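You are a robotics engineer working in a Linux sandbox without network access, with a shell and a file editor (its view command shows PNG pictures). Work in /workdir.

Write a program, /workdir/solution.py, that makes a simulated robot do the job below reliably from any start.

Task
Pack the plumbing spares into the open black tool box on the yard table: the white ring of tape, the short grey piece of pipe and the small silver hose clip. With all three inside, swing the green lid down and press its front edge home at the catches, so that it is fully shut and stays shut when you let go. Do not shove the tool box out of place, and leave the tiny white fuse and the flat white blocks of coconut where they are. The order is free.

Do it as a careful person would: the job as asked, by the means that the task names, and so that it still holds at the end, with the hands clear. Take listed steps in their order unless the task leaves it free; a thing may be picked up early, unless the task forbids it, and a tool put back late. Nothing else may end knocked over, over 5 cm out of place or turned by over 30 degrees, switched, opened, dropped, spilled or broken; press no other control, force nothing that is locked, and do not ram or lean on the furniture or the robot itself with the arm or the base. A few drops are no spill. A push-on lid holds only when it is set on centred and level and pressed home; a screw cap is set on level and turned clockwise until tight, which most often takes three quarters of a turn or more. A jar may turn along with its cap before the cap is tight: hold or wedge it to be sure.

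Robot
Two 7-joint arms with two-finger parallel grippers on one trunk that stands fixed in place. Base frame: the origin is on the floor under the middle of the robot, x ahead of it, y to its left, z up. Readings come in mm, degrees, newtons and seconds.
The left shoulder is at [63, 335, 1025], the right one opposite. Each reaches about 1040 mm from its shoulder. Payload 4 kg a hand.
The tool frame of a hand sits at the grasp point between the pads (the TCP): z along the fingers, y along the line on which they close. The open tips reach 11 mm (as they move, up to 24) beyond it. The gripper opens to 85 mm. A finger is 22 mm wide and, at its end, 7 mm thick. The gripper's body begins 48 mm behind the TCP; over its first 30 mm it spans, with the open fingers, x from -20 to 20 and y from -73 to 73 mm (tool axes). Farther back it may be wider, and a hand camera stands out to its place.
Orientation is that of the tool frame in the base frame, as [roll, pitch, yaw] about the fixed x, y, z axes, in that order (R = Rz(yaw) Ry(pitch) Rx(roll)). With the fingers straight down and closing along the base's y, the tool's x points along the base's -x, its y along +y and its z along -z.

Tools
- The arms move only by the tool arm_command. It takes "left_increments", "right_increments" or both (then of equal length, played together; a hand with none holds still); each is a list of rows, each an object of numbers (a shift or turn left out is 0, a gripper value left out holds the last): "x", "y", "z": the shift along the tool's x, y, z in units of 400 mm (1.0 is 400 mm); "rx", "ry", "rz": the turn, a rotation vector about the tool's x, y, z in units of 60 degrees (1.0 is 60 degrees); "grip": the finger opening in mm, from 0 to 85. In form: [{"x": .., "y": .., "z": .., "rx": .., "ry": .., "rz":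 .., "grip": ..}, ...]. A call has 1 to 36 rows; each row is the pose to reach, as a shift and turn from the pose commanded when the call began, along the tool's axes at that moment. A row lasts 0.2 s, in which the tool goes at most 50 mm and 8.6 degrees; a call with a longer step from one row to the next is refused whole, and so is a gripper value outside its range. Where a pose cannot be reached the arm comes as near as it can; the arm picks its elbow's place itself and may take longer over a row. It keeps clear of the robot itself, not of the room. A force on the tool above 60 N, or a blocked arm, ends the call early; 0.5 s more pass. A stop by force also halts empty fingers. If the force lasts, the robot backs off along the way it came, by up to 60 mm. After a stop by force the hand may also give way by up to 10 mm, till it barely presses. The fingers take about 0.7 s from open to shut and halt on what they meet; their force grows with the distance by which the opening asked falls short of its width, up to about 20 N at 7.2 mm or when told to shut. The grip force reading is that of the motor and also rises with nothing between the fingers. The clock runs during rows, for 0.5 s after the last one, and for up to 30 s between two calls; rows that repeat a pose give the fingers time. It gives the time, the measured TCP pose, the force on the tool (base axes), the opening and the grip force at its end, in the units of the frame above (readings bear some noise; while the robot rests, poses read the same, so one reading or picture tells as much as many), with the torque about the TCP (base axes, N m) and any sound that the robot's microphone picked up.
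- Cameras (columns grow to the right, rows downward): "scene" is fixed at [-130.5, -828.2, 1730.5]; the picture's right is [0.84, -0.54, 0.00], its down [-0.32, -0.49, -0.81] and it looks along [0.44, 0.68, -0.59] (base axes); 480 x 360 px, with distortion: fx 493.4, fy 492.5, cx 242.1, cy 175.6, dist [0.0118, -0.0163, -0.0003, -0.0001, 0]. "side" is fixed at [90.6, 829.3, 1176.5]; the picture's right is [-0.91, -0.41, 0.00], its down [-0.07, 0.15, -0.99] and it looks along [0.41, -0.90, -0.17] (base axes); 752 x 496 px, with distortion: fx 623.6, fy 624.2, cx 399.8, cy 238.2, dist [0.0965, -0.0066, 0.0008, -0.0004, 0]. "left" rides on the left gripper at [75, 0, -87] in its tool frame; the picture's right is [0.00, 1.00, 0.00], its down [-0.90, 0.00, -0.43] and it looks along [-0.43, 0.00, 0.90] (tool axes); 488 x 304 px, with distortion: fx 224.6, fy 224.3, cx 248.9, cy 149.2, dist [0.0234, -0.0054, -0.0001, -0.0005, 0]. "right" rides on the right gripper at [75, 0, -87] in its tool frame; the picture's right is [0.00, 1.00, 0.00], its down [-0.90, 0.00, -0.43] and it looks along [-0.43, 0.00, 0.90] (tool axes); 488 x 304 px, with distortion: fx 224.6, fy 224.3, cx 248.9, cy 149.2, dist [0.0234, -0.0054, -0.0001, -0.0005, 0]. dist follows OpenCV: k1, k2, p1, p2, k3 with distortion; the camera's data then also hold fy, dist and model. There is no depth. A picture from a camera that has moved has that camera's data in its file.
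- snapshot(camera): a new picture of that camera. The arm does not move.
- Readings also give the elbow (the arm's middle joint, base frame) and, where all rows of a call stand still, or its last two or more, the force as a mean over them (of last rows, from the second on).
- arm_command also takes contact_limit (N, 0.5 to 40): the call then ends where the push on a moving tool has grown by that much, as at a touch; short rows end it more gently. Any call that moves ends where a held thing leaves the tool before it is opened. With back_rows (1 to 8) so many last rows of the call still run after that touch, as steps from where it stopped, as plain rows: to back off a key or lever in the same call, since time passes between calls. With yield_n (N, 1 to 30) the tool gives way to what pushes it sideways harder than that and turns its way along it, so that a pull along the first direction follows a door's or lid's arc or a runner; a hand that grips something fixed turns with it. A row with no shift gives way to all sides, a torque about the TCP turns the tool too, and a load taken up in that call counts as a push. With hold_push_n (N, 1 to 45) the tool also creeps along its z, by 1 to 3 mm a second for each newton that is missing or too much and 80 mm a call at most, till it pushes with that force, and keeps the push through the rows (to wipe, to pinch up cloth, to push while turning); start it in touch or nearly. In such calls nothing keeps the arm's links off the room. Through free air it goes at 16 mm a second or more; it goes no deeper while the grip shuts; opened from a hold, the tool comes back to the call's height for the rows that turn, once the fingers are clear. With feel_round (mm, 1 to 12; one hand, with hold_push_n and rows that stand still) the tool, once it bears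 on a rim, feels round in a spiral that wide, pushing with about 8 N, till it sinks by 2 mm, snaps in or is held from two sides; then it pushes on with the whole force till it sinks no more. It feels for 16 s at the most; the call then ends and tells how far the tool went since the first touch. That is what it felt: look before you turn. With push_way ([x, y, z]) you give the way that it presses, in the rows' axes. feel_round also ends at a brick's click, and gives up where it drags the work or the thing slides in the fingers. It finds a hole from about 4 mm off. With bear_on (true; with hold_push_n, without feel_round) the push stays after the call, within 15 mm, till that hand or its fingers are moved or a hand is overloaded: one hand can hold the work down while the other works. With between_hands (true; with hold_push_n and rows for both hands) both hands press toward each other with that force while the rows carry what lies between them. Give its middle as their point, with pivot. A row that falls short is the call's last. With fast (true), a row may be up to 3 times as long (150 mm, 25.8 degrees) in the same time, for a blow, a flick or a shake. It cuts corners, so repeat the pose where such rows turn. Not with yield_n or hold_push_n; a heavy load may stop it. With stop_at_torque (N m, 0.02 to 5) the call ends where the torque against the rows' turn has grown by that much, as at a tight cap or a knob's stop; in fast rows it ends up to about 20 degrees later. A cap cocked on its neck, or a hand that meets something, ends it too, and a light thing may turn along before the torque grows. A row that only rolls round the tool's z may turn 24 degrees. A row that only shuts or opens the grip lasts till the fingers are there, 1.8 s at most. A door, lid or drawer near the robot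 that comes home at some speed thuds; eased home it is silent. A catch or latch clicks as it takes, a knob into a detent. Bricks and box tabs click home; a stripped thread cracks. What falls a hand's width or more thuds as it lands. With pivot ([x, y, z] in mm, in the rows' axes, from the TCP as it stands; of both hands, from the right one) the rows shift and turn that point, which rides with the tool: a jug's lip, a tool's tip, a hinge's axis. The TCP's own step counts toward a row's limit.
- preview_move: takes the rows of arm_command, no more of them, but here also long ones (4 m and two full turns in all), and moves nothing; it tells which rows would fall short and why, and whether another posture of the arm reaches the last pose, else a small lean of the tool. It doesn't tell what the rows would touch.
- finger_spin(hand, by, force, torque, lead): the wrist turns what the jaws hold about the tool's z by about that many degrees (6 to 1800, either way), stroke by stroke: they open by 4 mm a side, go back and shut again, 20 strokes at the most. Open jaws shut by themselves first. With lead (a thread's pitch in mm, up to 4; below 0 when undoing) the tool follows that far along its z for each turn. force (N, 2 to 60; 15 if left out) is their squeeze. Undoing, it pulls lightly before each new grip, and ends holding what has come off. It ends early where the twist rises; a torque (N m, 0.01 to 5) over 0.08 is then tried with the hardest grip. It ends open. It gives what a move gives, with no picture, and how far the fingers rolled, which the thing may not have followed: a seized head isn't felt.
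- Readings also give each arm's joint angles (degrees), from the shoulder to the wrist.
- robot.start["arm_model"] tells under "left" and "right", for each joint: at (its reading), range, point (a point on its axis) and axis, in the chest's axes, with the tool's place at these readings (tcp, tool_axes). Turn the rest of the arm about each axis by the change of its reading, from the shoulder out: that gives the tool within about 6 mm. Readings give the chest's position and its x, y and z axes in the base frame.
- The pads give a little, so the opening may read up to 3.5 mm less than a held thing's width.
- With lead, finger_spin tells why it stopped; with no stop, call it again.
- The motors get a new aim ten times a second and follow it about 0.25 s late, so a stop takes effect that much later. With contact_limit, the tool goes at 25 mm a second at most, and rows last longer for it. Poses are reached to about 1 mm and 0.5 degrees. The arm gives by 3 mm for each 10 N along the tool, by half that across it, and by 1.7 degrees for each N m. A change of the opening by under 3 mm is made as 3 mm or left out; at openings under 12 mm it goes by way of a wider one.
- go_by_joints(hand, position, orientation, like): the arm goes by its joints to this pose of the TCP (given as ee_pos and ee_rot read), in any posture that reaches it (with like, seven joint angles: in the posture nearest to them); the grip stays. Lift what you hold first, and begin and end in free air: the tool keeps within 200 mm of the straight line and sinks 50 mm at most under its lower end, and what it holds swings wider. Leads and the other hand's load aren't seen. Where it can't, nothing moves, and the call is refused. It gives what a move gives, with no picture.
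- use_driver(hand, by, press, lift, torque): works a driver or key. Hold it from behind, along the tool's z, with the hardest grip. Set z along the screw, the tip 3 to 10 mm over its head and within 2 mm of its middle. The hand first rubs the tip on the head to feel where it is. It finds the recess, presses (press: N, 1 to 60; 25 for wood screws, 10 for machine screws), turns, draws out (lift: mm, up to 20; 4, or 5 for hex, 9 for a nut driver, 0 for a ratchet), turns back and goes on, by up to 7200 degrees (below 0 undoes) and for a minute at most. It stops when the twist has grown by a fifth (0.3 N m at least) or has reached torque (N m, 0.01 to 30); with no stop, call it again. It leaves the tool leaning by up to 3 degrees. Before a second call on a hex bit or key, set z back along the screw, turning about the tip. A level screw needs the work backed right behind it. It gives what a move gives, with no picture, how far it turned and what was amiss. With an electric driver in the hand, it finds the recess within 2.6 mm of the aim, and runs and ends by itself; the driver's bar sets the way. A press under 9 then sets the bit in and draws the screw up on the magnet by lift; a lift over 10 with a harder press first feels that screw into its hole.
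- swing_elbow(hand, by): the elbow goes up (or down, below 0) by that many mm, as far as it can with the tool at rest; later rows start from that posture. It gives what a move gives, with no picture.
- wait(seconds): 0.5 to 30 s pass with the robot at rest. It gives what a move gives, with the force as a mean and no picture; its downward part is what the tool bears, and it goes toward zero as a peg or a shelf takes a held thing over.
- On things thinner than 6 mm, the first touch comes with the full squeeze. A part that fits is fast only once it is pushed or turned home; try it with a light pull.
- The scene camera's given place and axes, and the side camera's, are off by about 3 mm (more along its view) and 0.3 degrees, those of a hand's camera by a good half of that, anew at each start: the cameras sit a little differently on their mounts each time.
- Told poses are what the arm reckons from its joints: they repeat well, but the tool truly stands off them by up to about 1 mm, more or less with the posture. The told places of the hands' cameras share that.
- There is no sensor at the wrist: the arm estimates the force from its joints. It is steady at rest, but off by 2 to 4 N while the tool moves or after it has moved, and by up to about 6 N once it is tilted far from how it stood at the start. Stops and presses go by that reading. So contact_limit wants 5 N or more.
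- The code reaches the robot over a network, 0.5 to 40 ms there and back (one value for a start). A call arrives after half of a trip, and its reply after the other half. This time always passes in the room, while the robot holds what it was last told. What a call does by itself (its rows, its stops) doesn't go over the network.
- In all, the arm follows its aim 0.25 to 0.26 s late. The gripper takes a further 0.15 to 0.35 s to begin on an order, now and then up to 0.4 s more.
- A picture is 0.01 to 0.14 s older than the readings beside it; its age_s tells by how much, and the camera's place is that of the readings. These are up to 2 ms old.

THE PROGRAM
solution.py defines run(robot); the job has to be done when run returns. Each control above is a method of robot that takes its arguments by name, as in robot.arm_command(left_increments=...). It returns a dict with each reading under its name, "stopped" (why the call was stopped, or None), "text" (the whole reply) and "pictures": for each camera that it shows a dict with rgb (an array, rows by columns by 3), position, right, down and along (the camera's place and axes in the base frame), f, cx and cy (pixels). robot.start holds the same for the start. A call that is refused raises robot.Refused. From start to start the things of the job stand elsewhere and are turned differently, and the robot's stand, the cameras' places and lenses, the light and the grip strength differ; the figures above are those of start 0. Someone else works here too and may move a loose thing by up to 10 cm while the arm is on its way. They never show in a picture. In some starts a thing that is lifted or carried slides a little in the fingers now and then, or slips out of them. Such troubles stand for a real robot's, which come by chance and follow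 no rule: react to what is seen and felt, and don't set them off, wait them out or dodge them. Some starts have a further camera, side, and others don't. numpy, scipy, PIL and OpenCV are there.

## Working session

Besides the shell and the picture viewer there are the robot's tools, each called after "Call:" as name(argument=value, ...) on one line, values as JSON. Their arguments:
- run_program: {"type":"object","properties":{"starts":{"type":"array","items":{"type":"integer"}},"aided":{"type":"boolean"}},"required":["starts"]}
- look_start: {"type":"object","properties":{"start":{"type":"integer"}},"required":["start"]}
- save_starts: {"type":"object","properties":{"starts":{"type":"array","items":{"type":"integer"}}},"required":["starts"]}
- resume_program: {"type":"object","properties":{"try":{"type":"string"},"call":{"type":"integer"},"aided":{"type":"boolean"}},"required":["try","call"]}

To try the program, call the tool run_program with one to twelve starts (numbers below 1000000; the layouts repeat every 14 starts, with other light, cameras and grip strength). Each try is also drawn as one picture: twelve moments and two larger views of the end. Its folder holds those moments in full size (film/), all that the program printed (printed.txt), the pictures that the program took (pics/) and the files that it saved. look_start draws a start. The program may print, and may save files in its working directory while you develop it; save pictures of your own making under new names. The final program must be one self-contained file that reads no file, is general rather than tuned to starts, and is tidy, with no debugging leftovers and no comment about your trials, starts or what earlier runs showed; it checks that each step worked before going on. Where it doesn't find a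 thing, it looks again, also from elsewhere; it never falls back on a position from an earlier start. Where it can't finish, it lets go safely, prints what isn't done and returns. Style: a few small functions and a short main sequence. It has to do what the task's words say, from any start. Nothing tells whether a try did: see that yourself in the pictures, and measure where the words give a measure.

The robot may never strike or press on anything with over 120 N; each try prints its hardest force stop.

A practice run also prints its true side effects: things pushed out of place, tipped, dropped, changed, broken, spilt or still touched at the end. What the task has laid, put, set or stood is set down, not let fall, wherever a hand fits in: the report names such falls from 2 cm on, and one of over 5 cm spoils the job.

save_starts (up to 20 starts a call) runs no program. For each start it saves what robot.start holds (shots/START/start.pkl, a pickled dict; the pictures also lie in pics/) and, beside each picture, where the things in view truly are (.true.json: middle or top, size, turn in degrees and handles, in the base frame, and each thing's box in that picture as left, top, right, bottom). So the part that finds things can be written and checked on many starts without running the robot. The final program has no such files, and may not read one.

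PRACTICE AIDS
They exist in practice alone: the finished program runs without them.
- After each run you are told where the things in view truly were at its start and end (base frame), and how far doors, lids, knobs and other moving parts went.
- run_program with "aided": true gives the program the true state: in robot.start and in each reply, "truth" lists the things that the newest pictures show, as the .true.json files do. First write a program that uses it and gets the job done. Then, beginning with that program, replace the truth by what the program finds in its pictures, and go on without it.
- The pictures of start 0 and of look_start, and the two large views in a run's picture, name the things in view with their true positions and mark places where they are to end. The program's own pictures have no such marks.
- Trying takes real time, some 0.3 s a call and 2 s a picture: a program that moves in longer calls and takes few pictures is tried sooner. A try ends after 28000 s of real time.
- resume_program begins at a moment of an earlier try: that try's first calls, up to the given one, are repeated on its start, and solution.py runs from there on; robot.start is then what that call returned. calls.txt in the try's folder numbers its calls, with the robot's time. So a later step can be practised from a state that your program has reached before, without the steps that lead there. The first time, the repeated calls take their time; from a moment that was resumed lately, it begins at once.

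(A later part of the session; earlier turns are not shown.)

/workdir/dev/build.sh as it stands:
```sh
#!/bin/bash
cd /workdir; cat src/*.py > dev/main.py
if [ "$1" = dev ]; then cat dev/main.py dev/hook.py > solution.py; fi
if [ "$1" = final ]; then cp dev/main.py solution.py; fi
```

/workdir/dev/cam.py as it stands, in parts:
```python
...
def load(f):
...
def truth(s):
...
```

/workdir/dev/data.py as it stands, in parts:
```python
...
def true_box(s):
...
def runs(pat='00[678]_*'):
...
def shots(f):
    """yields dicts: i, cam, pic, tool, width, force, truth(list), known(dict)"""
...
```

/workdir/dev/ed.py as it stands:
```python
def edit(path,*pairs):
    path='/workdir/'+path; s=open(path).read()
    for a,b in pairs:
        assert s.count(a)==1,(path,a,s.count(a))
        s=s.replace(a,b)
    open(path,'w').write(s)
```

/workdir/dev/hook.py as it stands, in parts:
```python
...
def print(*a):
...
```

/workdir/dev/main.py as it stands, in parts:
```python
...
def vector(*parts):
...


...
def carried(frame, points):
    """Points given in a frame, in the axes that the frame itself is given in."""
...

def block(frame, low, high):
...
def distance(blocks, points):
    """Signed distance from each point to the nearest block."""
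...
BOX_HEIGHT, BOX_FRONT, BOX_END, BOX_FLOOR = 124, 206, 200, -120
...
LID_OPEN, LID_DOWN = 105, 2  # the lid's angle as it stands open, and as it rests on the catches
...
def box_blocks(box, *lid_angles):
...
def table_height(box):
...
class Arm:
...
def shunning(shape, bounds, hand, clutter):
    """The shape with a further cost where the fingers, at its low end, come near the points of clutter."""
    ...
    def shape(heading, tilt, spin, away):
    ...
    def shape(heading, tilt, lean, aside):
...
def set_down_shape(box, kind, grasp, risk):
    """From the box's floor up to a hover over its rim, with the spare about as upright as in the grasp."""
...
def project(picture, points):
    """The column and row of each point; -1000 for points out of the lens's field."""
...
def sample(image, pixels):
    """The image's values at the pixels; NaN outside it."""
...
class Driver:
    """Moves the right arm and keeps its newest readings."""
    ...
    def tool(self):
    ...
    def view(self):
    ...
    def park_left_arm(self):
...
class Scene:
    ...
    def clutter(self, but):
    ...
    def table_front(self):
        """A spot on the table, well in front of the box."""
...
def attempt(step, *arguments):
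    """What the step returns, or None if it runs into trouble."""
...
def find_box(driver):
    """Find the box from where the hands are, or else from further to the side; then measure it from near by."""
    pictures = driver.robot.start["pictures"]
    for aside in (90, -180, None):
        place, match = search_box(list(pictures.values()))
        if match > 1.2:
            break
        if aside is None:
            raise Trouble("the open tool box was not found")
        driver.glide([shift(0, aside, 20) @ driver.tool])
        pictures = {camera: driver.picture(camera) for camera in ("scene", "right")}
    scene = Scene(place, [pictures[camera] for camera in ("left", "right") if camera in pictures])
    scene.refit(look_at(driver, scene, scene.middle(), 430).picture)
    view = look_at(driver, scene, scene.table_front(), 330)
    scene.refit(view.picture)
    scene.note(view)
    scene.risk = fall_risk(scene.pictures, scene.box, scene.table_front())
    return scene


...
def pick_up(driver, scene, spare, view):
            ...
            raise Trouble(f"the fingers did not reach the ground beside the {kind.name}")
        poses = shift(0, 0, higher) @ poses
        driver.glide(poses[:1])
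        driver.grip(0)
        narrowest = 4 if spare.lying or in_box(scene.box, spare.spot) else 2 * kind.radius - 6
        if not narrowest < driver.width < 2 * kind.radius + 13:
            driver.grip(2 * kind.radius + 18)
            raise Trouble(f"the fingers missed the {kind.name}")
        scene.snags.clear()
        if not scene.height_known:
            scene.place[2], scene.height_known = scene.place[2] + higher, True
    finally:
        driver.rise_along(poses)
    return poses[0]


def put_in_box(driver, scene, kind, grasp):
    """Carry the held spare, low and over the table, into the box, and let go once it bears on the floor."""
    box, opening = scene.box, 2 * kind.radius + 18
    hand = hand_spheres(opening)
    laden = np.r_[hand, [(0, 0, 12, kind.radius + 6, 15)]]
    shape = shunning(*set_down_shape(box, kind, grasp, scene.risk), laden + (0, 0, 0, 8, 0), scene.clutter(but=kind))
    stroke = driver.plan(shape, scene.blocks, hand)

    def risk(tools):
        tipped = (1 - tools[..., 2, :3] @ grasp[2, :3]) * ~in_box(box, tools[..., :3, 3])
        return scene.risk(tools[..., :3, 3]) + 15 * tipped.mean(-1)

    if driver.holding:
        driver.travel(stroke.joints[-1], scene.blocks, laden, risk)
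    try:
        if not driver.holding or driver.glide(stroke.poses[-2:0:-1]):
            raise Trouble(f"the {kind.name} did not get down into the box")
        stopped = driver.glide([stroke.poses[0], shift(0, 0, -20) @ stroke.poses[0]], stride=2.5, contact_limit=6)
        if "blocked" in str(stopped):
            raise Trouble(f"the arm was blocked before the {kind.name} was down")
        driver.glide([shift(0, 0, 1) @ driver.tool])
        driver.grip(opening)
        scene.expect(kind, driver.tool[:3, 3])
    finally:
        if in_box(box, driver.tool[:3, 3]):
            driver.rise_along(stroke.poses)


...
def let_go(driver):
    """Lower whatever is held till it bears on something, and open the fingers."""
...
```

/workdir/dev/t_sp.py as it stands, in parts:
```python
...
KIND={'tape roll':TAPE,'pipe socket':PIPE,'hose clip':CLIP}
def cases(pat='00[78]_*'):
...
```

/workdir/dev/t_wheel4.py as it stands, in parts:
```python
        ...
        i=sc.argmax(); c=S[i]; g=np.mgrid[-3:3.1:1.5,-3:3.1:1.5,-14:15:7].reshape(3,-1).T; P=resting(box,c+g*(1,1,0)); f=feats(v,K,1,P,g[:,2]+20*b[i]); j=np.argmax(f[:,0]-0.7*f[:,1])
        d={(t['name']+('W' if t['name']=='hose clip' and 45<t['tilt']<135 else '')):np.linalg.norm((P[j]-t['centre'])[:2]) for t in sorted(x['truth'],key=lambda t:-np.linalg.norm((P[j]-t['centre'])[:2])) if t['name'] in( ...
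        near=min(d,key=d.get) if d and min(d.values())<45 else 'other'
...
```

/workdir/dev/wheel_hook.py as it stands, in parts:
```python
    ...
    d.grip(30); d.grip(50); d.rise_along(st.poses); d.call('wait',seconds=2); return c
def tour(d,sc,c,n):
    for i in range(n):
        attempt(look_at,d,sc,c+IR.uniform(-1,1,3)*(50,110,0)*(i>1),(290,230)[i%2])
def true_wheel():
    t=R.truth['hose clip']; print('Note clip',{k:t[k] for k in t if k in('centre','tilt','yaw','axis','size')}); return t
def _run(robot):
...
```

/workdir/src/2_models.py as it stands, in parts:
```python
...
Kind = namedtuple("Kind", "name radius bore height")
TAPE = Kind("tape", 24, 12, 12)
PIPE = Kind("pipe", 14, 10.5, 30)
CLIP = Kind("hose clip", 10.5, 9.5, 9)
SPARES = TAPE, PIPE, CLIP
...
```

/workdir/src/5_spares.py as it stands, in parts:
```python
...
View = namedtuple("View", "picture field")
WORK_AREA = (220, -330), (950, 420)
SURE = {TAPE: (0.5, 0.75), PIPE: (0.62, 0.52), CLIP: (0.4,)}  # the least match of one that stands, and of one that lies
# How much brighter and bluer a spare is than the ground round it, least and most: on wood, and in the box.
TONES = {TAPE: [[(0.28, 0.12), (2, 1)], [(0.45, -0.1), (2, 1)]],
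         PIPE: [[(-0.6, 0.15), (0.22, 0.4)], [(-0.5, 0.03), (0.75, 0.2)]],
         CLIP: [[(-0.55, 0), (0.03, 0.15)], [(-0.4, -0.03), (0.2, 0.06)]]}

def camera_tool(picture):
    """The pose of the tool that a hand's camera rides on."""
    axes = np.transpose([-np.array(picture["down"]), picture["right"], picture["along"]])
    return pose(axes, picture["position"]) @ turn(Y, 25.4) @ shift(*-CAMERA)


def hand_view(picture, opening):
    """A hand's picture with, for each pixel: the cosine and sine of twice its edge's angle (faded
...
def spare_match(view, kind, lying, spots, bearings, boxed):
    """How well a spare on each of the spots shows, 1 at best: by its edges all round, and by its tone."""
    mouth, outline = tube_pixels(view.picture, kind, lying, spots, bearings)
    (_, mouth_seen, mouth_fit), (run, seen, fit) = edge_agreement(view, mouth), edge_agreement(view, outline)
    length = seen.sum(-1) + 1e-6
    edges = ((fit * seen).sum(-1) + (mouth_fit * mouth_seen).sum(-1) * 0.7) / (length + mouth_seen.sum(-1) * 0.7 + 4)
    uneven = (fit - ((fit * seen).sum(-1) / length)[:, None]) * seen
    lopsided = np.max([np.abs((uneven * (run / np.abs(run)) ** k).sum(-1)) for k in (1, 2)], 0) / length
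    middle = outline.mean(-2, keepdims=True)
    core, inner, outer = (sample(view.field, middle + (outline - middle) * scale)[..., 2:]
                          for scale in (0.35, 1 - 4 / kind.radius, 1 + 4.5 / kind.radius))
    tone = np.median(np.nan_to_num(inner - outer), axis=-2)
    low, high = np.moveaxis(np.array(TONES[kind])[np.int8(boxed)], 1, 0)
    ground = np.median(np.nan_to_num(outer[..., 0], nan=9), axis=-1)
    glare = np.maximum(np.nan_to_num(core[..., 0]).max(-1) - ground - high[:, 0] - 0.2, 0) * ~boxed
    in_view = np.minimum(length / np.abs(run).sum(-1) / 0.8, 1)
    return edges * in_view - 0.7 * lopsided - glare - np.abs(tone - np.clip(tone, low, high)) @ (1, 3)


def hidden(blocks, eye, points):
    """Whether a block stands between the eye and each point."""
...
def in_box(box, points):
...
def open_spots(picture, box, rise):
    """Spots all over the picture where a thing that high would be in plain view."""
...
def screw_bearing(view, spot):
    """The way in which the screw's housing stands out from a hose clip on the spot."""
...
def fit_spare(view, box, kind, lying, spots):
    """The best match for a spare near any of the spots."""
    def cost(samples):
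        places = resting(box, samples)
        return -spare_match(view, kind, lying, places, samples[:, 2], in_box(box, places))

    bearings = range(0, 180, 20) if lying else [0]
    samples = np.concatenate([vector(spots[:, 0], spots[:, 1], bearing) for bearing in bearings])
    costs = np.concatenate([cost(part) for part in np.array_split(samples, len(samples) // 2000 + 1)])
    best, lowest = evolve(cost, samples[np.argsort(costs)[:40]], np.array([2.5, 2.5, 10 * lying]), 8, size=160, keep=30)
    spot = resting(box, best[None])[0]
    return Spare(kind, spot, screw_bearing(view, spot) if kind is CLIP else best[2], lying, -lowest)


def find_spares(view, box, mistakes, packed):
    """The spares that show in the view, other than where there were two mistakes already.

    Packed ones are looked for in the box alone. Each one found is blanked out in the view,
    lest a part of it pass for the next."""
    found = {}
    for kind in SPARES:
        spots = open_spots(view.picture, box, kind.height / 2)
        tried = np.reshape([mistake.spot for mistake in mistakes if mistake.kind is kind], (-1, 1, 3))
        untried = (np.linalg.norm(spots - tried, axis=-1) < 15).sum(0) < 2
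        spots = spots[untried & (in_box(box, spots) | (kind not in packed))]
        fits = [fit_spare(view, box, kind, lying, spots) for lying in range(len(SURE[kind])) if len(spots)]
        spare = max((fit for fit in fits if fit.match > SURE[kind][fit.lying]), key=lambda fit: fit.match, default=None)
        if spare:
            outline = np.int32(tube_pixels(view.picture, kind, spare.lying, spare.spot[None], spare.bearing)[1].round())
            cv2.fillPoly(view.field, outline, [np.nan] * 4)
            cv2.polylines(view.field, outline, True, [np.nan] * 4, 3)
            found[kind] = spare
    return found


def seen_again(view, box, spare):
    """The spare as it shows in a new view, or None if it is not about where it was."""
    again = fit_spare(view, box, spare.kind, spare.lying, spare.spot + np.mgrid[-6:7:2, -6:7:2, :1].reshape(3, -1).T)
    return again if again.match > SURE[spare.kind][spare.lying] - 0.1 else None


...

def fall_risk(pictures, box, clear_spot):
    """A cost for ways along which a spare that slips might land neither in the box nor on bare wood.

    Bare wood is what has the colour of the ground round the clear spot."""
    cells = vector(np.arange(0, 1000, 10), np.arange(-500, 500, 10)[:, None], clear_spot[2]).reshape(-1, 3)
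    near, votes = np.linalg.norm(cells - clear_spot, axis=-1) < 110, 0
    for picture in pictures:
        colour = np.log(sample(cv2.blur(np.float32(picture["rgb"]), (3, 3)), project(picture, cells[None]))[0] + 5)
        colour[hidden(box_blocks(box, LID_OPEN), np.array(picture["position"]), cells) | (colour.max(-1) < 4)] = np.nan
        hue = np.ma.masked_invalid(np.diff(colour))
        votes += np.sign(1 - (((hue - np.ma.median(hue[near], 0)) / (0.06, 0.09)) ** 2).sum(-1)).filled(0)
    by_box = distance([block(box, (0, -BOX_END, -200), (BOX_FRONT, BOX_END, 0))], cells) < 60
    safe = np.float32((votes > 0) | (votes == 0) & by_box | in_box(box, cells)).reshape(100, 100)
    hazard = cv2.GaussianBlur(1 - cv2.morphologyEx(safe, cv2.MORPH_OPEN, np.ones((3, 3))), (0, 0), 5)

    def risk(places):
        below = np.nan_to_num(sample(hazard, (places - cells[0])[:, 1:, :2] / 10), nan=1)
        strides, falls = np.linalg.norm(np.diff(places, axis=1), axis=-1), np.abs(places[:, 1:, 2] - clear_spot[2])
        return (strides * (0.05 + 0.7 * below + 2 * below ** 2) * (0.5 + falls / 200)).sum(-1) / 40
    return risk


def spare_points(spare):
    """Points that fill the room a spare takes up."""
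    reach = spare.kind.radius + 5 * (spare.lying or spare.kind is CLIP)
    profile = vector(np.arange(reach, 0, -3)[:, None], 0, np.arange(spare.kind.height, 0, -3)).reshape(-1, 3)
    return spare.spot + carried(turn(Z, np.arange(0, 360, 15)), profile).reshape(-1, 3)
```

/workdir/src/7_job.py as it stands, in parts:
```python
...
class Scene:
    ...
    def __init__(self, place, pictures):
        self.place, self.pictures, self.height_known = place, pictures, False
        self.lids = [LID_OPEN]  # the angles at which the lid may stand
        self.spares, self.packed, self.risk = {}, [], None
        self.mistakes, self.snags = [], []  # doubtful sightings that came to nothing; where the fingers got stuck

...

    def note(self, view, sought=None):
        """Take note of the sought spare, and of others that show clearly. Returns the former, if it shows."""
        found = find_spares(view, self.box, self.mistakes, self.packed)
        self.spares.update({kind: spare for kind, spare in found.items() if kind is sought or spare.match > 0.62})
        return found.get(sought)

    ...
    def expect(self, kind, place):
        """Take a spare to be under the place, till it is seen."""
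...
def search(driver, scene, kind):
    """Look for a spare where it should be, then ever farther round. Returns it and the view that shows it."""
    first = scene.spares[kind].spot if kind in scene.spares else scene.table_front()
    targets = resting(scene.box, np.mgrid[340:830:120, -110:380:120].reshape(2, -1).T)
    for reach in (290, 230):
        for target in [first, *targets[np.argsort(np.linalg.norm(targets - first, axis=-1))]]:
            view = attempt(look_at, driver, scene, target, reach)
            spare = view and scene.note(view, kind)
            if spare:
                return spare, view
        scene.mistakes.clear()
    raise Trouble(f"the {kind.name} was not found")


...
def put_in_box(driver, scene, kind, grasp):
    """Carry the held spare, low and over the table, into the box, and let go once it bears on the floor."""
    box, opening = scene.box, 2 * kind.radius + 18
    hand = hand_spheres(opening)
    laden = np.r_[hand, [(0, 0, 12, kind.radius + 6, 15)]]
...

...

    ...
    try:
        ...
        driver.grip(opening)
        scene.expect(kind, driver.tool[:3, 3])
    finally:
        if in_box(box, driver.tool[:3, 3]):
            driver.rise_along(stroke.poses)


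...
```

```bash
cd /workdir/dev; python - <<'E'
from ed import edit
edit('src/2_models.py' if 'CLIP = Kind' in open('/workdir/src/2_models.py').read() else 'src/1_geometry.py',('Kind("hose clip", 10.5, 9.5, 9)','Kind("hose clip", 10.5, 9.5, 10)'))
s=open('/workdir/src/5_spares.py').read()
a=s.index('SURE = {'); b=s.index('def camera_tool')
s=s[:a]+'''# For each spare, flat on its end (0) and lying on its round side (1): the least match that counts, and how much
# brighter and bluer it is than the ground round it, least and most, on wood and in the box.
Look = namedtuple("Look", "sure on_wood in_box")
LOOKS = {(TAPE, 0): Look(0.5, [(0.28, 0.12), (2, 1)], [(0.45, -0.1), (2, 1)]),
         (TAPE, 1): Look(0.75, [(0.28, 0.12), (2, 1)], [(0.45, -0.1), (2, 1)]),
         (PIPE, 0): Look(0.62, [(-0.6, 0.15), (0.22, 0.4)], [(-0.5, 0.03), (0.75, 0.2)]),
         (PIPE, 1): Look(0.52, [(-0.6, 0.15), (0.22, 0.4)], [(-0.5, 0.03), (0.75, 0.2)]),
         (CLIP, 0): Look(0.4, [(-0.55, 0), (0.03, 0.15)], [(-0.4, -0.03), (0.2, 0.06)]),
         (CLIP, 1): Look(0.33, [(-0.55, 0.1), (0.3, 0.35)], [(-0.4, -0.02), (0.6, 0.15)])}


'''+s[b:]
a=s.index('def find_spares'); b=s.index('        if spare:\n            outline')
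s=s[:a]+'''def find_spares(view, box, likely):
    """The spares that show in the view, on those spots that likely(kind, lying, spots) leaves.

    Each one found is blanked out in the view, lest a part of it pass for the next."""
    found = {}
    for kind in SPARES:
        spots = open_spots(view.picture, box, kind.height / 2)
        fits = [fit_spare(view, box, kind, lying, left) for lying in (0, 1) if len(left := likely(kind, lying, spots))]
        fits = [fit for fit in fits if fit.match > LOOKS[kind, fit.lying].sure]
        spare = max(fits, key=lambda fit: fit.match, default=None)
'''+s[b:]
open('/workdir/src/5_spares.py','w').write(s)
edit('src/5_spares.py',
('np.moveaxis(np.array(TONES[kind])[np.int8(boxed)], 1, 0)','np.moveaxis(np.array(LOOKS[kind, lying][1:])[np.int8(boxed)], 1, 0)'),
('SURE[spare.kind][spare.lying] - 0.1','LOOKS[spare.kind, spare.lying].sure - 0.1'),
('''    glare = np.maximum(np.nan_to_num(core[..., 0]).max(-1) - ground - high[:, 0] - 0.2, 0) * ~boxed
''','''    may_shine = boxed | (kind is CLIP and bool(lying))
    glare = np.maximum(np.nan_to_num(core[..., 0]).max(-1) - ground - high[:, 0] - 0.2, 0) * ~may_shine
'''),
('screw_bearing(view, spot) if kind is CLIP else best[2]','screw_bearing(view, spot) if kind is CLIP and not lying else best[2]'))
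edit('src/7_job.py',
('''        self.spares, self.packed, self.risk = {}, [], None
''','''        self.spares, self.packed, self.falls, self.risk = {}, [], {}, None
'''),
('''    def note(self, view, sought=None):''','''    def likely(self, kind, lying, spots):
        """Those of the spots where a spare may be. The clip stands on its band only after a fall, and near it."""
        tried = np.reshape([mistake.spot for mistake in self.mistakes if mistake.kind is kind], (-1, 1, 3))
        spots = spots[(np.linalg.norm(spots - tried, axis=-1) < 15).sum(0) < 2]
        if kind is CLIP and lying:
            if kind not in self.falls:
                return []
            spots = spots[in_box(self.box, spots) | (np.linalg.norm(spots - self.falls[kind], axis=-1) < 180)]
        return spots[in_box(self.box, spots)] if kind in self.packed else spots

    def note(self, view, sought=None):'''),
('find_spares(view, self.box, self.mistakes, self.packed)','find_spares(view, self.box, self.likely)'),
('''                scene.expect(kind, driver.tool[:3, 3])
            elif''','''                scene.expect(kind, driver.tool[:3, 3])
                scene.falls[kind] = scene.spares[kind].spot
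            elif'''))
E
bash build.sh none
cat > t_wheel6.py <<'E'
from t_wdata import *
import pickle
part=int(sys.argv[1]); out=[]
for n,x in enumerate(cases(sys.argv[2])):
    p=x['pic']
    if n%2!=part or p['position'][2]>1060 or p['position'][2]<900 or x['known']['tool box lid']['now']<100: continue
    if len(sys.argv)>3 and (n//2)%int(sys.argv[3]): continue
    box=true_box(x['s']%14); v=hand_view(p,x['width']); t=x['known'].get('hose clip'); t=[t for t in x['truth'] if t['name']=='hose clip']; t=t[0] if t else None
    f=find_spares(v,box,lambda k,l,s:[] if k is CLIP else s); S=open_spots(p,box,5)
    if not len(S): continue
    r=dict(s=x['s'],i=x['i'],run=x['run'],t=t,truth=x['truth'])
    def crop(c):
        u,w=np.clip(project(p,c[None]+8*Z)[0].astype(int),0,(487,303)); return np.pad(p['rgb'],((30,30),(30,30),(0,0)))[w:w+60,u:u+60,::-1].copy()
    near=np.linalg.norm((S-t['centre'])[:,:2],axis=-1)<28 if t else np.zeros(len(S),bool)
    for name,SS in(('pos',S[near]),('neg',S[~near])):
        if len(SS)>(30 if name=='pos' else 0):
            for ly in(0,1): s=fit_spare(v,box,CLIP,ly,SS); r[name,ly]=(s.match,s.spot,s.bearing,crop(s.spot))
    out.append(r)
pickle.dump(out,open('/tmp/w%d.pkl'%part,'wb'))
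E
cat > t_wheel7.py <<'E'
import pickle,numpy as np,cv2
np.set_printoptions(precision=2,suppress=True,linewidth=200)
R=pickle.load(open('/tmp/w0.pkl','rb'))+pickle.load(open('/tmp/w1.pkl','rb'))
P=lambda a:np.percentile(a,(0,10,25,50,90,100))
for wheel in(0,1):
  for bx in(0,1):
    a=[r for r in R if ('pos',0) in r and (45<r['t']['tilt']<135)==wheel and (r['pos',0][1][2]>722)==bx and r['t']['centre'][2]<745]
    if a: print('wheel' if wheel else 'flat','box' if bx else 'tab',len(a),'flat',P([r['pos',0][0] for r in a]),'wheel',P([r['pos',1][0] for r in a]),'wheel wins',np.mean([r['pos',1][0]>r['pos',0][0] for r in a]).round(2),'err',P([np.linalg.norm((r['pos',wheel][1]-r['t']['centre'])[:2]) for r in a]))
for ly in(0,1): print('neg',ly,np.percentile([r['neg',ly][0] for r in R if ('neg',ly) in r],(50,75,90,95,99,100)))
N=sorted([r for r in R if ('neg',1) in r],key=lambda r:-r['neg',1][0])[:52]; ims=[]
for r in N:
    im=cv2.resize(r['neg',1][3],(120,120),interpolation=cv2.INTER_CUBIC); cv2.putText(im,'%d/%d %.2f'%(r['s'],r['i'],r['neg',1][0]),(2,11),0,0.38,(0,255,255),1); ims.append(im)
cv2.imwrite('/workdir/view/wneg.png',np.vstack([np.hstack(ims[i:i+13]) for i in range(0,len(ims),13)]))
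E
time (OMP_NUM_THREADS=1 python t_wheel6.py 0 '03[23]_*' >/tmp/a.txt 2>&1 & OMP_NUM_THREADS=1 python t_wheel6.py 1 '03[23]_*' > /tmp/b.txt 2>&1; wait); cat /tmp/a.txt /tmp/b.txt; python t_wheel7.py
```

```text
flat tab 28 flat [0.51 0.57 0.68 0.8  0.85 0.87] wheel [0.23 0.25 0.3  0.34 0.46 0.6 ] wheel wins 0.0 err [1.06 2.44 2.84 4.03 6.88 8.45]
wheel tab 84 flat [0.1  0.22 0.3  0.37 0.51 0.73] wheel [-0.14  0.36  0.41  0.49  0.64  0.76] wheel wins 0.8 err [ 0.6   1.19  1.79  2.91  9.05 28.49]
wheel box 30 flat [0.39 0.42 0.45 0.48 0.53 0.59] wheel [0.36 0.42 0.44 0.48 0.59 0.63] wheel wins 0.57 err [0.59 1.56 2.92 4.16 6.79 8.82]
neg 0 [0.29 0.32 0.37 0.41 0.49 0.56]
neg 1 [0.43 0.53 0.61 0.66 0.71 0.75]
real	3m35.282s
user	6m58.210s
sys	0m2.940s
```

View /workdir/view/wneg.png

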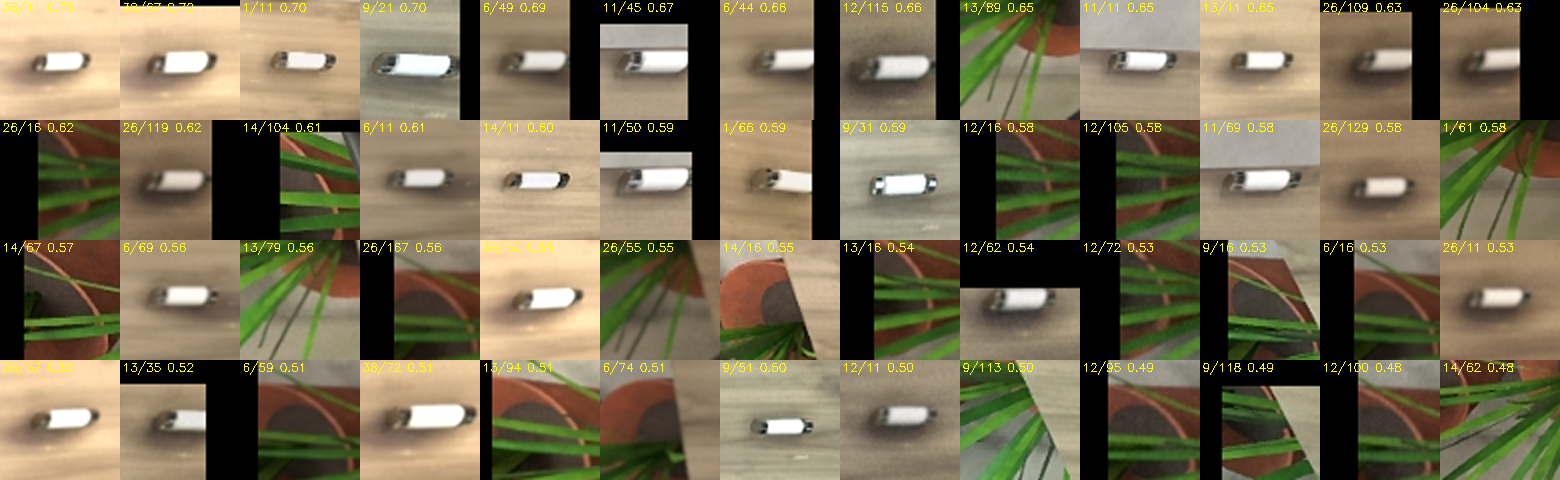

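```bash
cd /workdir/dev; python - <<'E'
from ed import edit
s=open('/workdir/src/5_spares.py').read()
a=s.index('def fall_risk'); b=s.index('def spare_points')
s=s[:a]+'''def bare_ground(pictures, box, clear_spot):
    """A map of the cells: 1 in the box and on bare wood, which has the colour of the ground round the clear spot."""
    cells = CELLS.reshape(-1, 3) + clear_spot[2] * Z
    near, votes = np.linalg.norm(cells - clear_spot, axis=-1) < 110, 0
    for picture in pictures:
        colour = np.log(sample(cv2.blur(np.float32(picture["rgb"]), (3, 3)), project(picture, cells[None]))[0] + 5)
        colour[hidden(box_blocks(box, LID_OPEN), np.array(picture["position"]), cells) | (colour.max(-1) < 4)] = np.nan
        hue = np.ma.masked_invalid(np.diff(colour))
        votes += np.sign(1 - (((hue - np.ma.median(hue[near], 0)) / (0.06, 0.09)) ** 2).sum(-1)).filled(0)
    by_box = distance([block(box, (0, -BOX_END, -200), (BOX_FRONT, BOX_END, 0))], cells) < 60
    bare = np.float32((votes > 0) | (votes == 0) & by_box | in_box(box, cells)).reshape(CELLS.shape[:2])
    return cv2.morphologyEx(bare, cv2.MORPH_OPEN, np.ones((3, 3)))


def on_map(chart, places):
    """The map's values under rows of places; 0 beyond it."""
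    return np.nan_to_num(sample(chart, (places - CELLS[0, 0])[..., :2] / 10))


def fall_risk(ground, table):
    """A cost for ways along which a spare that slips might not land on bare ground."""
    safety = cv2.GaussianBlur(ground, (0, 0), 5)

    def risk(places):
        hazard = 1 - on_map(safety, places[:, 1:])
        strides, falls = np.linalg.norm(np.diff(places, axis=1), axis=-1), np.abs(places[:, 1:, 2] - table)
        return (strides * (0.05 + 0.7 * hazard + 2 * hazard ** 2) * (0.5 + falls / 200)).sum(-1) / 40
    return risk


'''+s[b:]
open('/workdir/src/5_spares.py','w').write(s)
edit('src/5_spares.py',('''WORK_AREA = (220, -330), (950, 420)
''','''WORK_AREA = (220, -330), (950, 420)
CELLS = vector(np.arange(0, 1000, 10), np.arange(-500, 500, 10)[:, None], 0)  # of a map of the table
'''))
E
bash build.sh none
cat > t_map.py <<'E'
from t_sp import *
FUSE={}
rs=runs('0[23]*')
for f in runs('0[0-3]*'):
    s=int(f.split('start')[1])%14
    if s in FUSE: continue
    for x in shots(f):
        if 'cartridge fuse' in x['known']: FUSE[s]=np.array(x['known']['cartridge fuse']['centre'],float); break
print(sorted(FUSE)); ims=[]; out=[]
for f in rs:
    s=int(f.split('start')[1]); S=[]
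    for x in shots(f):
        if x['cam'] in('left','right'): S.append(x)
        if len(S)==4: break
    box=true_box(s%14); near=carried(box,vector([0,206],0,0))[:,0].min(); cs=vector(near-140,carried(box,vector([106],0,0))[0,1],720)
    g=bare_ground([x['pic'] for x in S],box,cs); F=FUSE.get(s%14)
    r=[]
    for k in(3,5):
        e=cv2.erode(g,np.ones((k,k)))
        r.append(float((on_map(e,(F+vector([-3,0,3],[[-10],[0],[10]],0)).reshape(1,-1,3))>0.99).any()) if F is not None else np.nan)
    out.append(r)
    im=cv2.cvtColor(np.uint8(g*120+cv2.erode(g,np.ones((3,3)))*120),cv2.COLOR_GRAY2BGR); im=cv2.resize(im,(200,200),interpolation=0)
    if F is not None: cv2.circle(im,(int(F[0]/5),int(F[1]/5+100)),5,(0,0,255),1)
    for n in KIND:
        c=S[3]['known'].get(n)
        if c: cv2.circle(im,(int(c['centre'][0]/5),int(c['centre'][1]/5+100)),4,(0,200,0),1)
    cv2.putText(im,str(s),(2,11),0,0.4,(0,255,255),1); ims.append(im[20:,30:])
print(len(out),np.nanmean(out,0)); ims=ims[-36:]
cv2.imwrite('/workdir/view/maps.png',np.vstack([np.hstack(ims[i:i+9]) for i in range(0,36,9)]))
E
OMP_NUM_THREADS=1 python t_map.py
```

```text
[0, 1, 2, 3, 4, 5, 6, 7, 8, 9, 10, 11, 12, 13]
38 [0. 0.]
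```

View /workdir/view/maps.png

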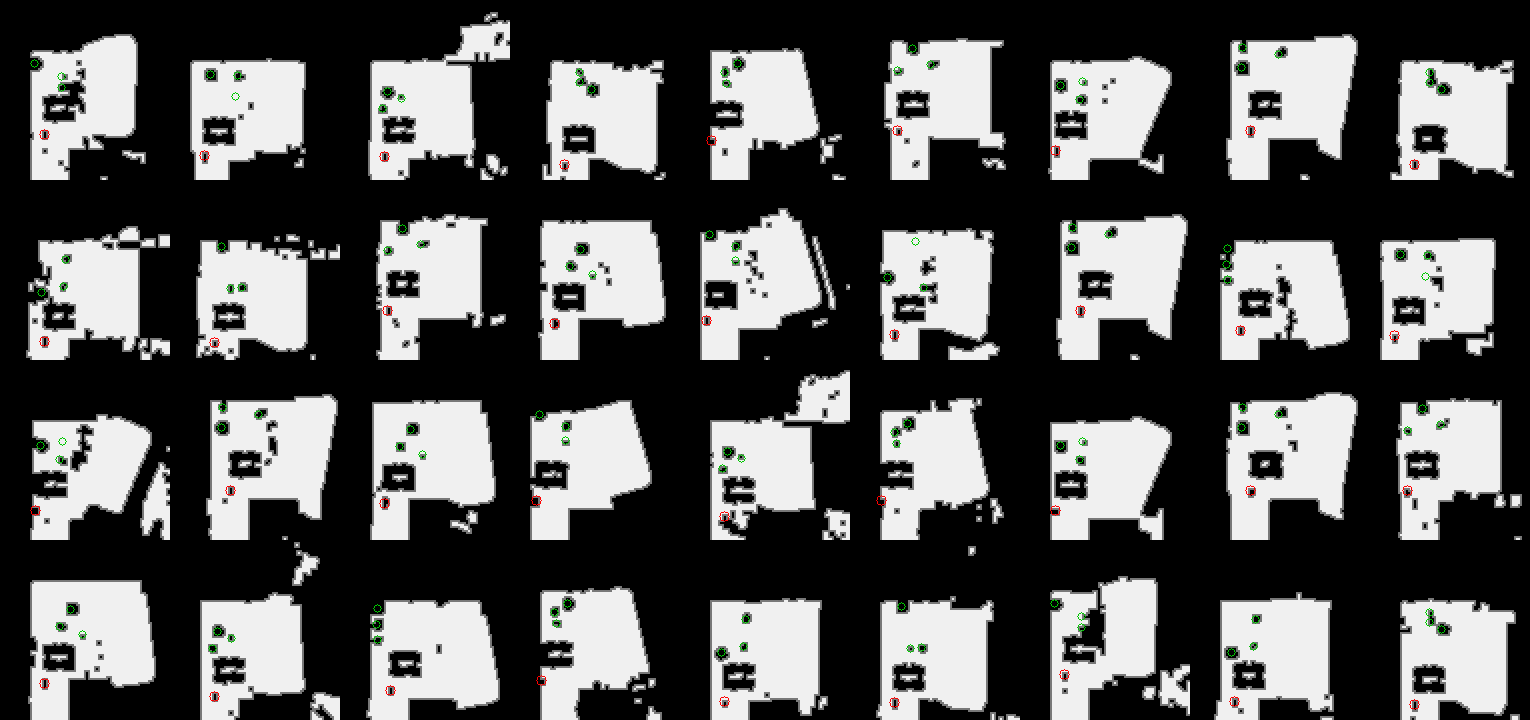

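```bash
cd /workdir/dev; python - <<'E'
from ed import edit
edit('src/7_job.py',
('''        self.spares, self.packed, self.falls, self.risk = {}, [], {}, None
''','''        self.spares, self.packed, self.fallen, self.ground = {}, [], [], None
'''),
('''        """Those of the spots where a spare may be. The clip stands on its band only after a fall, and near it."""
''','''        """Those of the spots where a spare may be.

        A clip on its band looks much like the fuse, so it counts only after a fall, on ground that was bare."""
'''),
('''        spots = spots[(np.linalg.norm(spots - tried, axis=-1) < 15).sum(0) < 2]
        if kind is CLIP and lying:
            if kind not in self.falls:
                return []
            spots = spots[in_box(self.box, spots) | (np.linalg.norm(spots - self.falls[kind], axis=-1) < 180)]
        return spots[in_box(self.box, spots)] if kind in self.packed else spots
''','''        keep = (np.linalg.norm(spots - tried, axis=-1) < 15).sum(0) < 2
        if kind in self.packed:
            keep &= in_box(self.box, spots)
        if kind is CLIP and lying and keep.any():
            keep &= (on_map(cv2.erode(self.ground, np.ones((3, 3))), spots[None])[0] > 0.99) & (kind in self.fallen)
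        return spots[keep]
'''),
('''    scene.note(view)
    scene.risk = fall_risk(scene.pictures, scene.box, scene.table_front())
''','''    scene.ground = bare_ground(scene.pictures, scene.box, scene.table_front())
    scene.note(view)
'''),
('''                scene.falls[kind] = scene.spares[kind].spot
''','''                scene.fallen.append(kind)
'''),
('''        scene.snags.clear()
''','''        scene.snags.clear()
        scene.ground[np.linalg.norm((CELLS - spare.spot)[..., :2], axis=-1) < kind.radius + 22] = 1
'''),
('''    shape = shunning(*set_down_shape(box, kind, grasp, scene.risk), laden + (0, 0, 0, 8, 0), scene.clutter(but=kind))
''','''    falling = fall_risk(scene.ground, table_height(box))
    shape = shunning(*set_down_shape(box, kind, grasp, falling), laden + (0, 0, 0, 8, 0), scene.clutter(but=kind))
'''),
('return scene.risk(tools[..., :3, 3]) + 15','return falling(tools[..., :3, 3]) + 15'))
E
cat > wheel_hook2.py <<'E'

# ---- dev: the first carry of the clip ends with it stood on its band
src=open('/workdir/dev/wheel_hook.py').read(); exec(src[:src.index('def tour')])
def _run(robot):
    d=Driver(robot); d.park_left_arm(); sc=find_box(d)
    for i in range(3):
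        c=attempt(stand_up,d,sc)
        if c is None: let_go(d); continue
        sc.expect(CLIP,c+IR.uniform(-50,50,3)); sc.fallen.append(CLIP); d.view(); t=R.truth['hose clip']; print('Note clip',t['centre'],t['yaw'],t['tilt'])
        break
    print('Note packed',attempt(pack,d,sc,CLIP))
E
bash build.sh dev; cat wheel_hook2.py >> ../solution.py; awk 'length>120' main.py
```

```text
(no output)
```

Call:
run_program(starts=[1,3,6,9,13,14,26,38], aided=true)

```text
start 1: the program ran to its end; ended at 243 s after 113 calls; force stops 0; side effects: none; picture: runs/034_start1/film.png
truly, at the start (base frame, mm): tape roll middle [461.0, -158.0, 726.0], turned -93.0 degrees; tool box middle [688.0, 30.0, 781.0], turned -90.0 degrees; pipe socket middle [553.0, -78.0, 735.0], turned -21.0 degrees; hose clip middle [389.0, -46.0, 724.0], turned 21.0 degrees; tool box lid middle [862.0, 30.0, 937.0], turned to 105.0 degrees (shut 0.0, open 105.0); coconut piece middle [418.0, 150.0, 728.0], turned -167.0 degrees; coconut piece middle [418.0, 80.0, 728.0], turned 167.0 degrees
truly, at the end (base frame, mm): tape roll middle [461.0, -158.0, 726.0], turned -93.0 degrees; tool box middle [688.0, 30.0, 781.0], turned -90.0 degrees; pipe socket middle [553.0, -78.0, 735.0], turned -21.0 degrees; hose clip middle [717.0, -12.0, 728.0], turned 17.0 degrees; tool box lid middle [862.0, 30.0, 937.0], turned to 105.0 degrees (shut 0.0, open 105.0); coconut piece middle [498.0, 80.0, 728.0], turned -164.0 degrees; coconut piece middle [498.0, 150.0, 728.0], turned -173.0 degrees; coconut piece middle [418.0, 80.0, 728.0], turned 167.0 degrees; coconut piece middle [418.0, 150.0, 728.0], turned -167.0 degrees
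truly, parts that move: tool box lid turns from 0 (shut) to 105 (open) degrees: 105 at the start, 105 to 105 on the way, 105 at the end
Trying again: the hose clip is no longer under the fingers.
Note clip [382.0, 16.0, 724.0] 57.0 0
Trying again: the fingers did not reach the ground beside the hose clip.
Note packed True
cpu 60 s, robot 243 s

start 3: the program ran to its end; ended at 457 s after 193 calls; force stops 0; side effects: none; picture: runs/034_start3/film.png
truly, at the start (base frame, mm): tape roll middle [504.0, -54.0, 726.0], turned -162.0 degrees; tool box middle [746.0, 71.0, 781.0], turned 83.0 degrees; pipe socket middle [448.0, 34.0, 735.0], turned 4.0 degrees; hose clip middle [560.0, 72.0, 724.0], turned 129.0 degrees; tool box lid middle [573.0, 91.0, 937.0], turned to 105.0 degrees (shut 0.0, open 105.0)
truly, at the end (base frame, mm): tape roll middle [504.0, -54.0, 726.0], turned -162.0 degrees; tool box middle [746.0, 71.0, 781.0], turned 83.0 degrees; pipe socket middle [448.0, 34.0, 735.0], turned 4.0 degrees; hose clip middle [777.0, -36.0, 736.0], turned -72.0 degrees; tool box lid middle [573.0, 91.0, 937.0], turned to 105.0 degrees (shut 0.0, open 105.0); coconut piece middle [480.0, 146.0, 728.0], turned -164.0 degrees; grating roller middle [605.0, 400.0, 905.0], turned to 0.0 degrees (shut 0.0, open 360.0); coconut piece middle [480.0, 216.0, 728.0], turned -173.0 degrees
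truly, parts that move: tool box lid turns from 0 (shut) to 105 (open) degrees: 105 at the start, 105 to 105 on the way, 105 at the end; grating roller turns from 0 (shut) to 360 (open) degrees: 0 at the start, 0 to 0 on the way, 0 at the end; grater switch turns from 0 (shut) to 50 (open) degrees: -0 at the start, -0 to -0 on the way, -0 at the end
Trying again: the hand does not fit or reach there.
Note clip [548.0, 172.0, 732.0] -111.0 90
Trying again: the hose clip is no longer under the fingers.
Trying again: the hose clip is no longer under the fingers.
Trying again: the hose clip is no longer under the fingers.
Trying again: the hose clip is no longer under the fingers.
Note packed True
cpu 168 s, robot 457 s

start 6: the program ran to its end; ended at 151 s after 77 calls; force stops 0; side effects: none; picture: runs/034_start6/film.png
truly, at the start (base frame, mm): tape roll middle [387.0, 59.0, 726.0], turned -70.0 degrees; tool box middle [645.0, 132.0, 781.0], turned -93.0 degrees; pipe socket middle [363.0, 141.0, 735.0], turned 87.0 degrees; hose clip middle [455.0, 90.0, 724.0], turned -151.0 degrees; tool box lid middle [819.0, 122.0, 937.0], turned to 105.0 degrees (shut 0.0, open 105.0); grating roller middle [605.0, 500.0, 905.0], turned to 0.0 degrees (shut 0.0, open 360.0); coconut piece middle [400.0, 210.0, 728.0], turned 167.0 degrees; coconut piece middle [400.0, 280.0, 728.0], turned -167.0 degrees; coconut piece middle [480.0, 210.0, 728.0], turned -164.0 degrees
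truly, at the end (base frame, mm): tape roll middle [387.0, 59.0, 726.0], turned -70.0 degrees; tool box middle [645.0, 132.0, 781.0], turned -93.0 degrees; pipe socket middle [363.0, 141.0, 735.0], turned 87.0 degrees; hose clip middle [637.0, 107.0, 736.0], turned 88.0 degrees; tool box lid middle [819.0, 122.0, 937.0], turned to 105.0 degrees (shut 0.0, open 105.0); coconut piece middle [480.0, 210.0, 728.0], turned -164.0 degrees; coconut piece middle [480.0, 280.0, 728.0], turned -173.0 degrees; coconut piece middle [400.0, 210.0, 728.0], turned 167.0 degrees; coconut piece middle [400.0, 280.0, 728.0], turned -167.0 degrees; grating roller middle [605.0, 500.0, 905.0], turned to 0.0 degrees (shut 0.0, open 360.0)
truly, parts that move: tool box lid turns from 0 (shut) to 105 (open) degrees: 105 at the start, 105 to 105 on the way, 105 at the end; grating roller turns from 0 (shut) to 360 (open) degrees: 0 at the start, 0 to 0 on the way, 0 at the end
Note clip [427.0, 116.0, 732.0] -157.0 90
Note packed True
cpu 41 s, robot 151 s

start 9: the program ran to its end; ended at 327 s after 158 calls; force stops 0; side effects: none; picture: runs/034_start9/film.png
truly, at the start (base frame, mm): tape roll middle [338.0, -59.0, 726.0], turned -151.0 degrees; tool box middle [757.0, 178.0, 781.0], turned 80.0 degrees; pipe socket middle [333.0, 21.0, 735.0], turned 111.0 degrees; hose clip middle [335.0, 99.0, 724.0], turned -21.0 degrees; tool box lid middle [586.0, 209.0, 937.0], turned to 105.0 degrees (shut 0.0, open 105.0)
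truly, at the end (base frame, mm): tape roll middle [338.0, -59.0, 726.0], turned -151.0 degrees; tool box middle [757.0, 178.0, 781.0], turned 80.0 degrees; pipe socket middle [330.0, 20.0, 735.0], turned 112.0 degrees; hose clip middle [748.0, 105.0, 735.0], turned 63.0 degrees; tool box lid middle [586.0, 209.0, 937.0], turned to 105.0 degrees (shut 0.0, open 105.0); coconut piece middle [511.0, 180.0, 728.0], turned -164.0 degrees; coconut piece middle [511.0, 250.0, 728.0], turned -173.0 degrees; coconut piece middle [431.0, 180.0, 728.0], turned 167.0 degrees; coconut piece middle [431.0, 250.0, 728.0], turned -167.0 degrees
truly, parts that move: tool box lid turns from 0 (shut) to 105 (open) degrees: 105 at the start, 105 to 105 on the way, 105 at the end; grater switch turns from 0 (shut) to 50 (open) degrees: -0 at the start, -0 to -0 on the way, -0 at the end
Trying again: the hose clip is no longer under the fingers.
Trying again: the arm was stopped on its way: stopped (right hand): the held thing left the tool; the commanded pose is now the measured one.
Note clip [493.0, 95.0, 732.0] 139.0 90
Note packed True
cpu 89 s, robot 327 s

start 13: the program ran to its end; ended at 211 s after 97 calls; force stops 0; side effects: none; picture: runs/034_start13/film.png
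truly, at the start (base frame, mm): tape roll middle [409.0, -66.0, 726.0], turned 26.0 degrees; tool box middle [670.0, 193.0, 781.0], turned -90.0 degrees; pipe socket middle [505.0, 137.0, 735.0], turned 21.0 degrees; hose clip middle [454.0, 143.0, 724.0], turned -116.0 degrees; tool box lid middle [844.0, 193.0, 937.0], turned to 105.0 degrees (shut 0.0, open 105.0)
truly, at the end (base frame, mm): tape roll middle [409.0, -66.0, 726.0], turned 26.0 degrees; tool box middle [670.0, 193.0, 781.0], turned -90.0 degrees; pipe socket middle [446.0, 60.0, 735.0], turned 22.0 degrees; hose clip middle [664.0, 163.0, 735.0], turned -14.0 degrees; tool box lid middle [844.0, 193.0, 937.0], turned to 105.0 degrees (shut 0.0, open 105.0); coconut piece middle [480.0, 243.0, 728.0], turned -164.0 degrees; coconut piece middle [480.0, 313.0, 728.0], turned -173.0 degrees; coconut piece middle [400.0, 243.0, 728.0], turned 167.0 degrees; coconut piece middle [400.0, 313.0, 728.0], turned -167.0 degrees; coconut bowl middle [588.0, 500.0, 768.0], turned -180.0 degrees
truly, parts that move: tool box lid turns from 0 (shut) to 105 (open) degrees: 105 at the start, 105 to 105 on the way, 105 at the end; grating roller turns from 0 (shut) to 360 (open) degrees: 0 at the start, 0 to 0 on the way, 0 at the end
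Note clip [449.0, 136.0, 732.0] -58.0 90
Trying again: the hose clip did not get down into the box.
Note packed True
cpu 56 s, robot 210 s

start 14: the program ran to its end; ended at 257 s after 117 calls; force stops 0; side effects: none; picture: runs/034_start14/film.png
truly, at the start (base frame, mm): tape roll middle [324.0, -81.0, 726.0], turned -134.0 degrees; tool box middle [670.0, 20.0, 781.0], turned 91.0 degrees; pipe socket middle [456.0, 35.0, 735.0], turned -138.0 degrees; hose clip middle [459.0, -18.0, 724.0], turned -2.0 degrees; tool box lid middle [496.0, 17.0, 937.0], turned to 105.0 degrees (shut 0.0, open 105.0)
truly, at the end (base frame, mm): tape roll middle [324.0, -81.0, 726.0], turned -134.0 degrees; tool box middle [670.0, 20.0, 781.0], turned 91.0 degrees; pipe socket middle [456.0, 35.0, 735.0], turned -138.0 degrees; hose clip middle [682.0, -37.0, 738.0], turned 15.0 degrees; tool box lid middle [496.0, 17.0, 937.0], turned to 105.0 degrees (shut 0.0, open 105.0); coconut piece middle [480.0, 100.0, 728.0], turned -164.0 degrees; coconut piece middle [480.0, 170.0, 728.0], turned -173.0 degrees; coconut piece middle [400.0, 100.0, 728.0], turned 167.0 degrees; coconut piece middle [400.0, 170.0, 728.0], turned -167.0 degrees
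truly, parts that move: tool box lid turns from 0 (shut) to 105 (open) degrees: 105 at the start, 105 to 105 on the way, 105 at the end
Note clip [408.0, -84.0, 734.0] 157.0 90
Trying again: the hose clip is not where it seemed to be.
Note packed True
cpu 63 s, robot 257 s

start 26: the program ran to its end; ended at 180 s after 90 calls; force stops 0; side effects: none; picture: runs/034_start26/film.png
truly, at the start (base frame, mm): tape roll middle [357.0, 164.0, 726.0], turned 40.0 degrees; tool box middle [684.0, 143.0, 781.0], turned -90.0 degrees; pipe socket middle [476.0, -3.0, 735.0], turned -156.0 degrees; hose clip middle [468.0, 130.0, 724.0], turned -52.0 degrees; tool box lid middle [859.0, 142.0, 937.0], turned to 105.0 degrees (shut 0.0, open 105.0)
truly, at the end (base frame, mm): tape roll middle [357.0, 164.0, 726.0], turned 40.0 degrees; tool box middle [684.0, 143.0, 781.0], turned -90.0 degrees; pipe socket middle [476.0, -3.0, 735.0], turned -156.0 degrees; hose clip middle [705.0, 140.0, 736.0], turned 56.0 degrees; tool box lid middle [859.0, 142.0, 937.0], turned to 105.0 degrees (shut 0.0, open 105.0); coconut piece middle [480.0, 238.0, 728.0], turned -164.0 degrees; coconut piece middle [480.0, 308.0, 728.0], turned -173.0 degrees; coconut piece middle [400.0, 238.0, 728.0], turned 167.0 degrees; coconut piece middle [400.0, 308.0, 728.0], turned -167.0 degrees; grating roller middle [605.0, 500.0, 905.0], turned to 0.0 degrees (shut 0.0, open 360.0)
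truly, parts that move: tool box lid turns from 0 (shut) to 105 (open) degrees: 105 at the start, 105 to 105 on the way, 105 at the end; grating roller turns from 0 (shut) to 360 (open) degrees: 0 at the start, 0 to 0 on the way, 0 at the end
Note clip [500.0, 117.0, 732.0] 81.0 90
Note packed True
cpu 54 s, robot 180 s

start 38: the program ran to its end; ended at 265 s after 126 calls; force stops 0; side effects: none; picture: runs/034_start38/film.png
truly, at the start (base frame, mm): tape roll middle [559.0, 46.0, 726.0], turned -23.0 degrees; tool box middle [720.0, 202.0, 781.0], turned -90.0 degrees; pipe socket middle [499.0, 13.0, 735.0], turned 84.0 degrees; hose clip middle [495.0, -39.0, 724.0], turned -17.0 degrees; tool box lid middle [895.0, 202.0, 937.0], turned to 105.0 degrees (shut 0.0, open 105.0); coconut piece middle [450.0, 252.0, 728.0], turned 167.0 degrees
truly, at the end (base frame, mm): tape roll middle [559.0, 46.0, 726.0], turned -23.0 degrees; tool box middle [720.0, 202.0, 781.0], turned -90.0 degrees; pipe socket middle [500.0, 14.0, 735.0], turned 85.0 degrees; hose clip middle [719.0, 162.0, 736.0], turned -108.0 degrees; tool box lid middle [895.0, 202.0, 937.0], turned to 105.0 degrees (shut 0.0, open 105.0); coconut piece middle [530.0, 252.0, 728.0], turned -164.0 degrees; coconut piece middle [530.0, 322.0, 728.0], turned -173.0 degrees; coconut piece middle [450.0, 252.0, 728.0], turned 167.0 degrees; coconut piece middle [450.0, 322.0, 728.0], turned -167.0 degrees; grating roller middle [655.0, 500.0, 905.0], turned to 0.0 degrees (shut 0.0, open 360.0); coconut bowl middle [638.0, 500.0, 768.0], turned 180.0 degrees
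truly, parts that move: tool box lid turns from 0 (shut) to 105 (open) degrees: 105 at the start, 105 to 105 on the way, 105 at the end; grating roller turns from 0 (shut) to 360 (open) degrees: 0 at the start, 0 to 0 on the way, 0 at the end
Note clip [460.0, 172.0, 734.0] 157.0 90
Trying again: the hose clip did not get down into the box.
Trying again: the arm was stopped on its way: stopped (right hand): the held thing left the tool; the commanded pose is now the measured one.
Note packed True
cpu 62 s, robot 265 s
```

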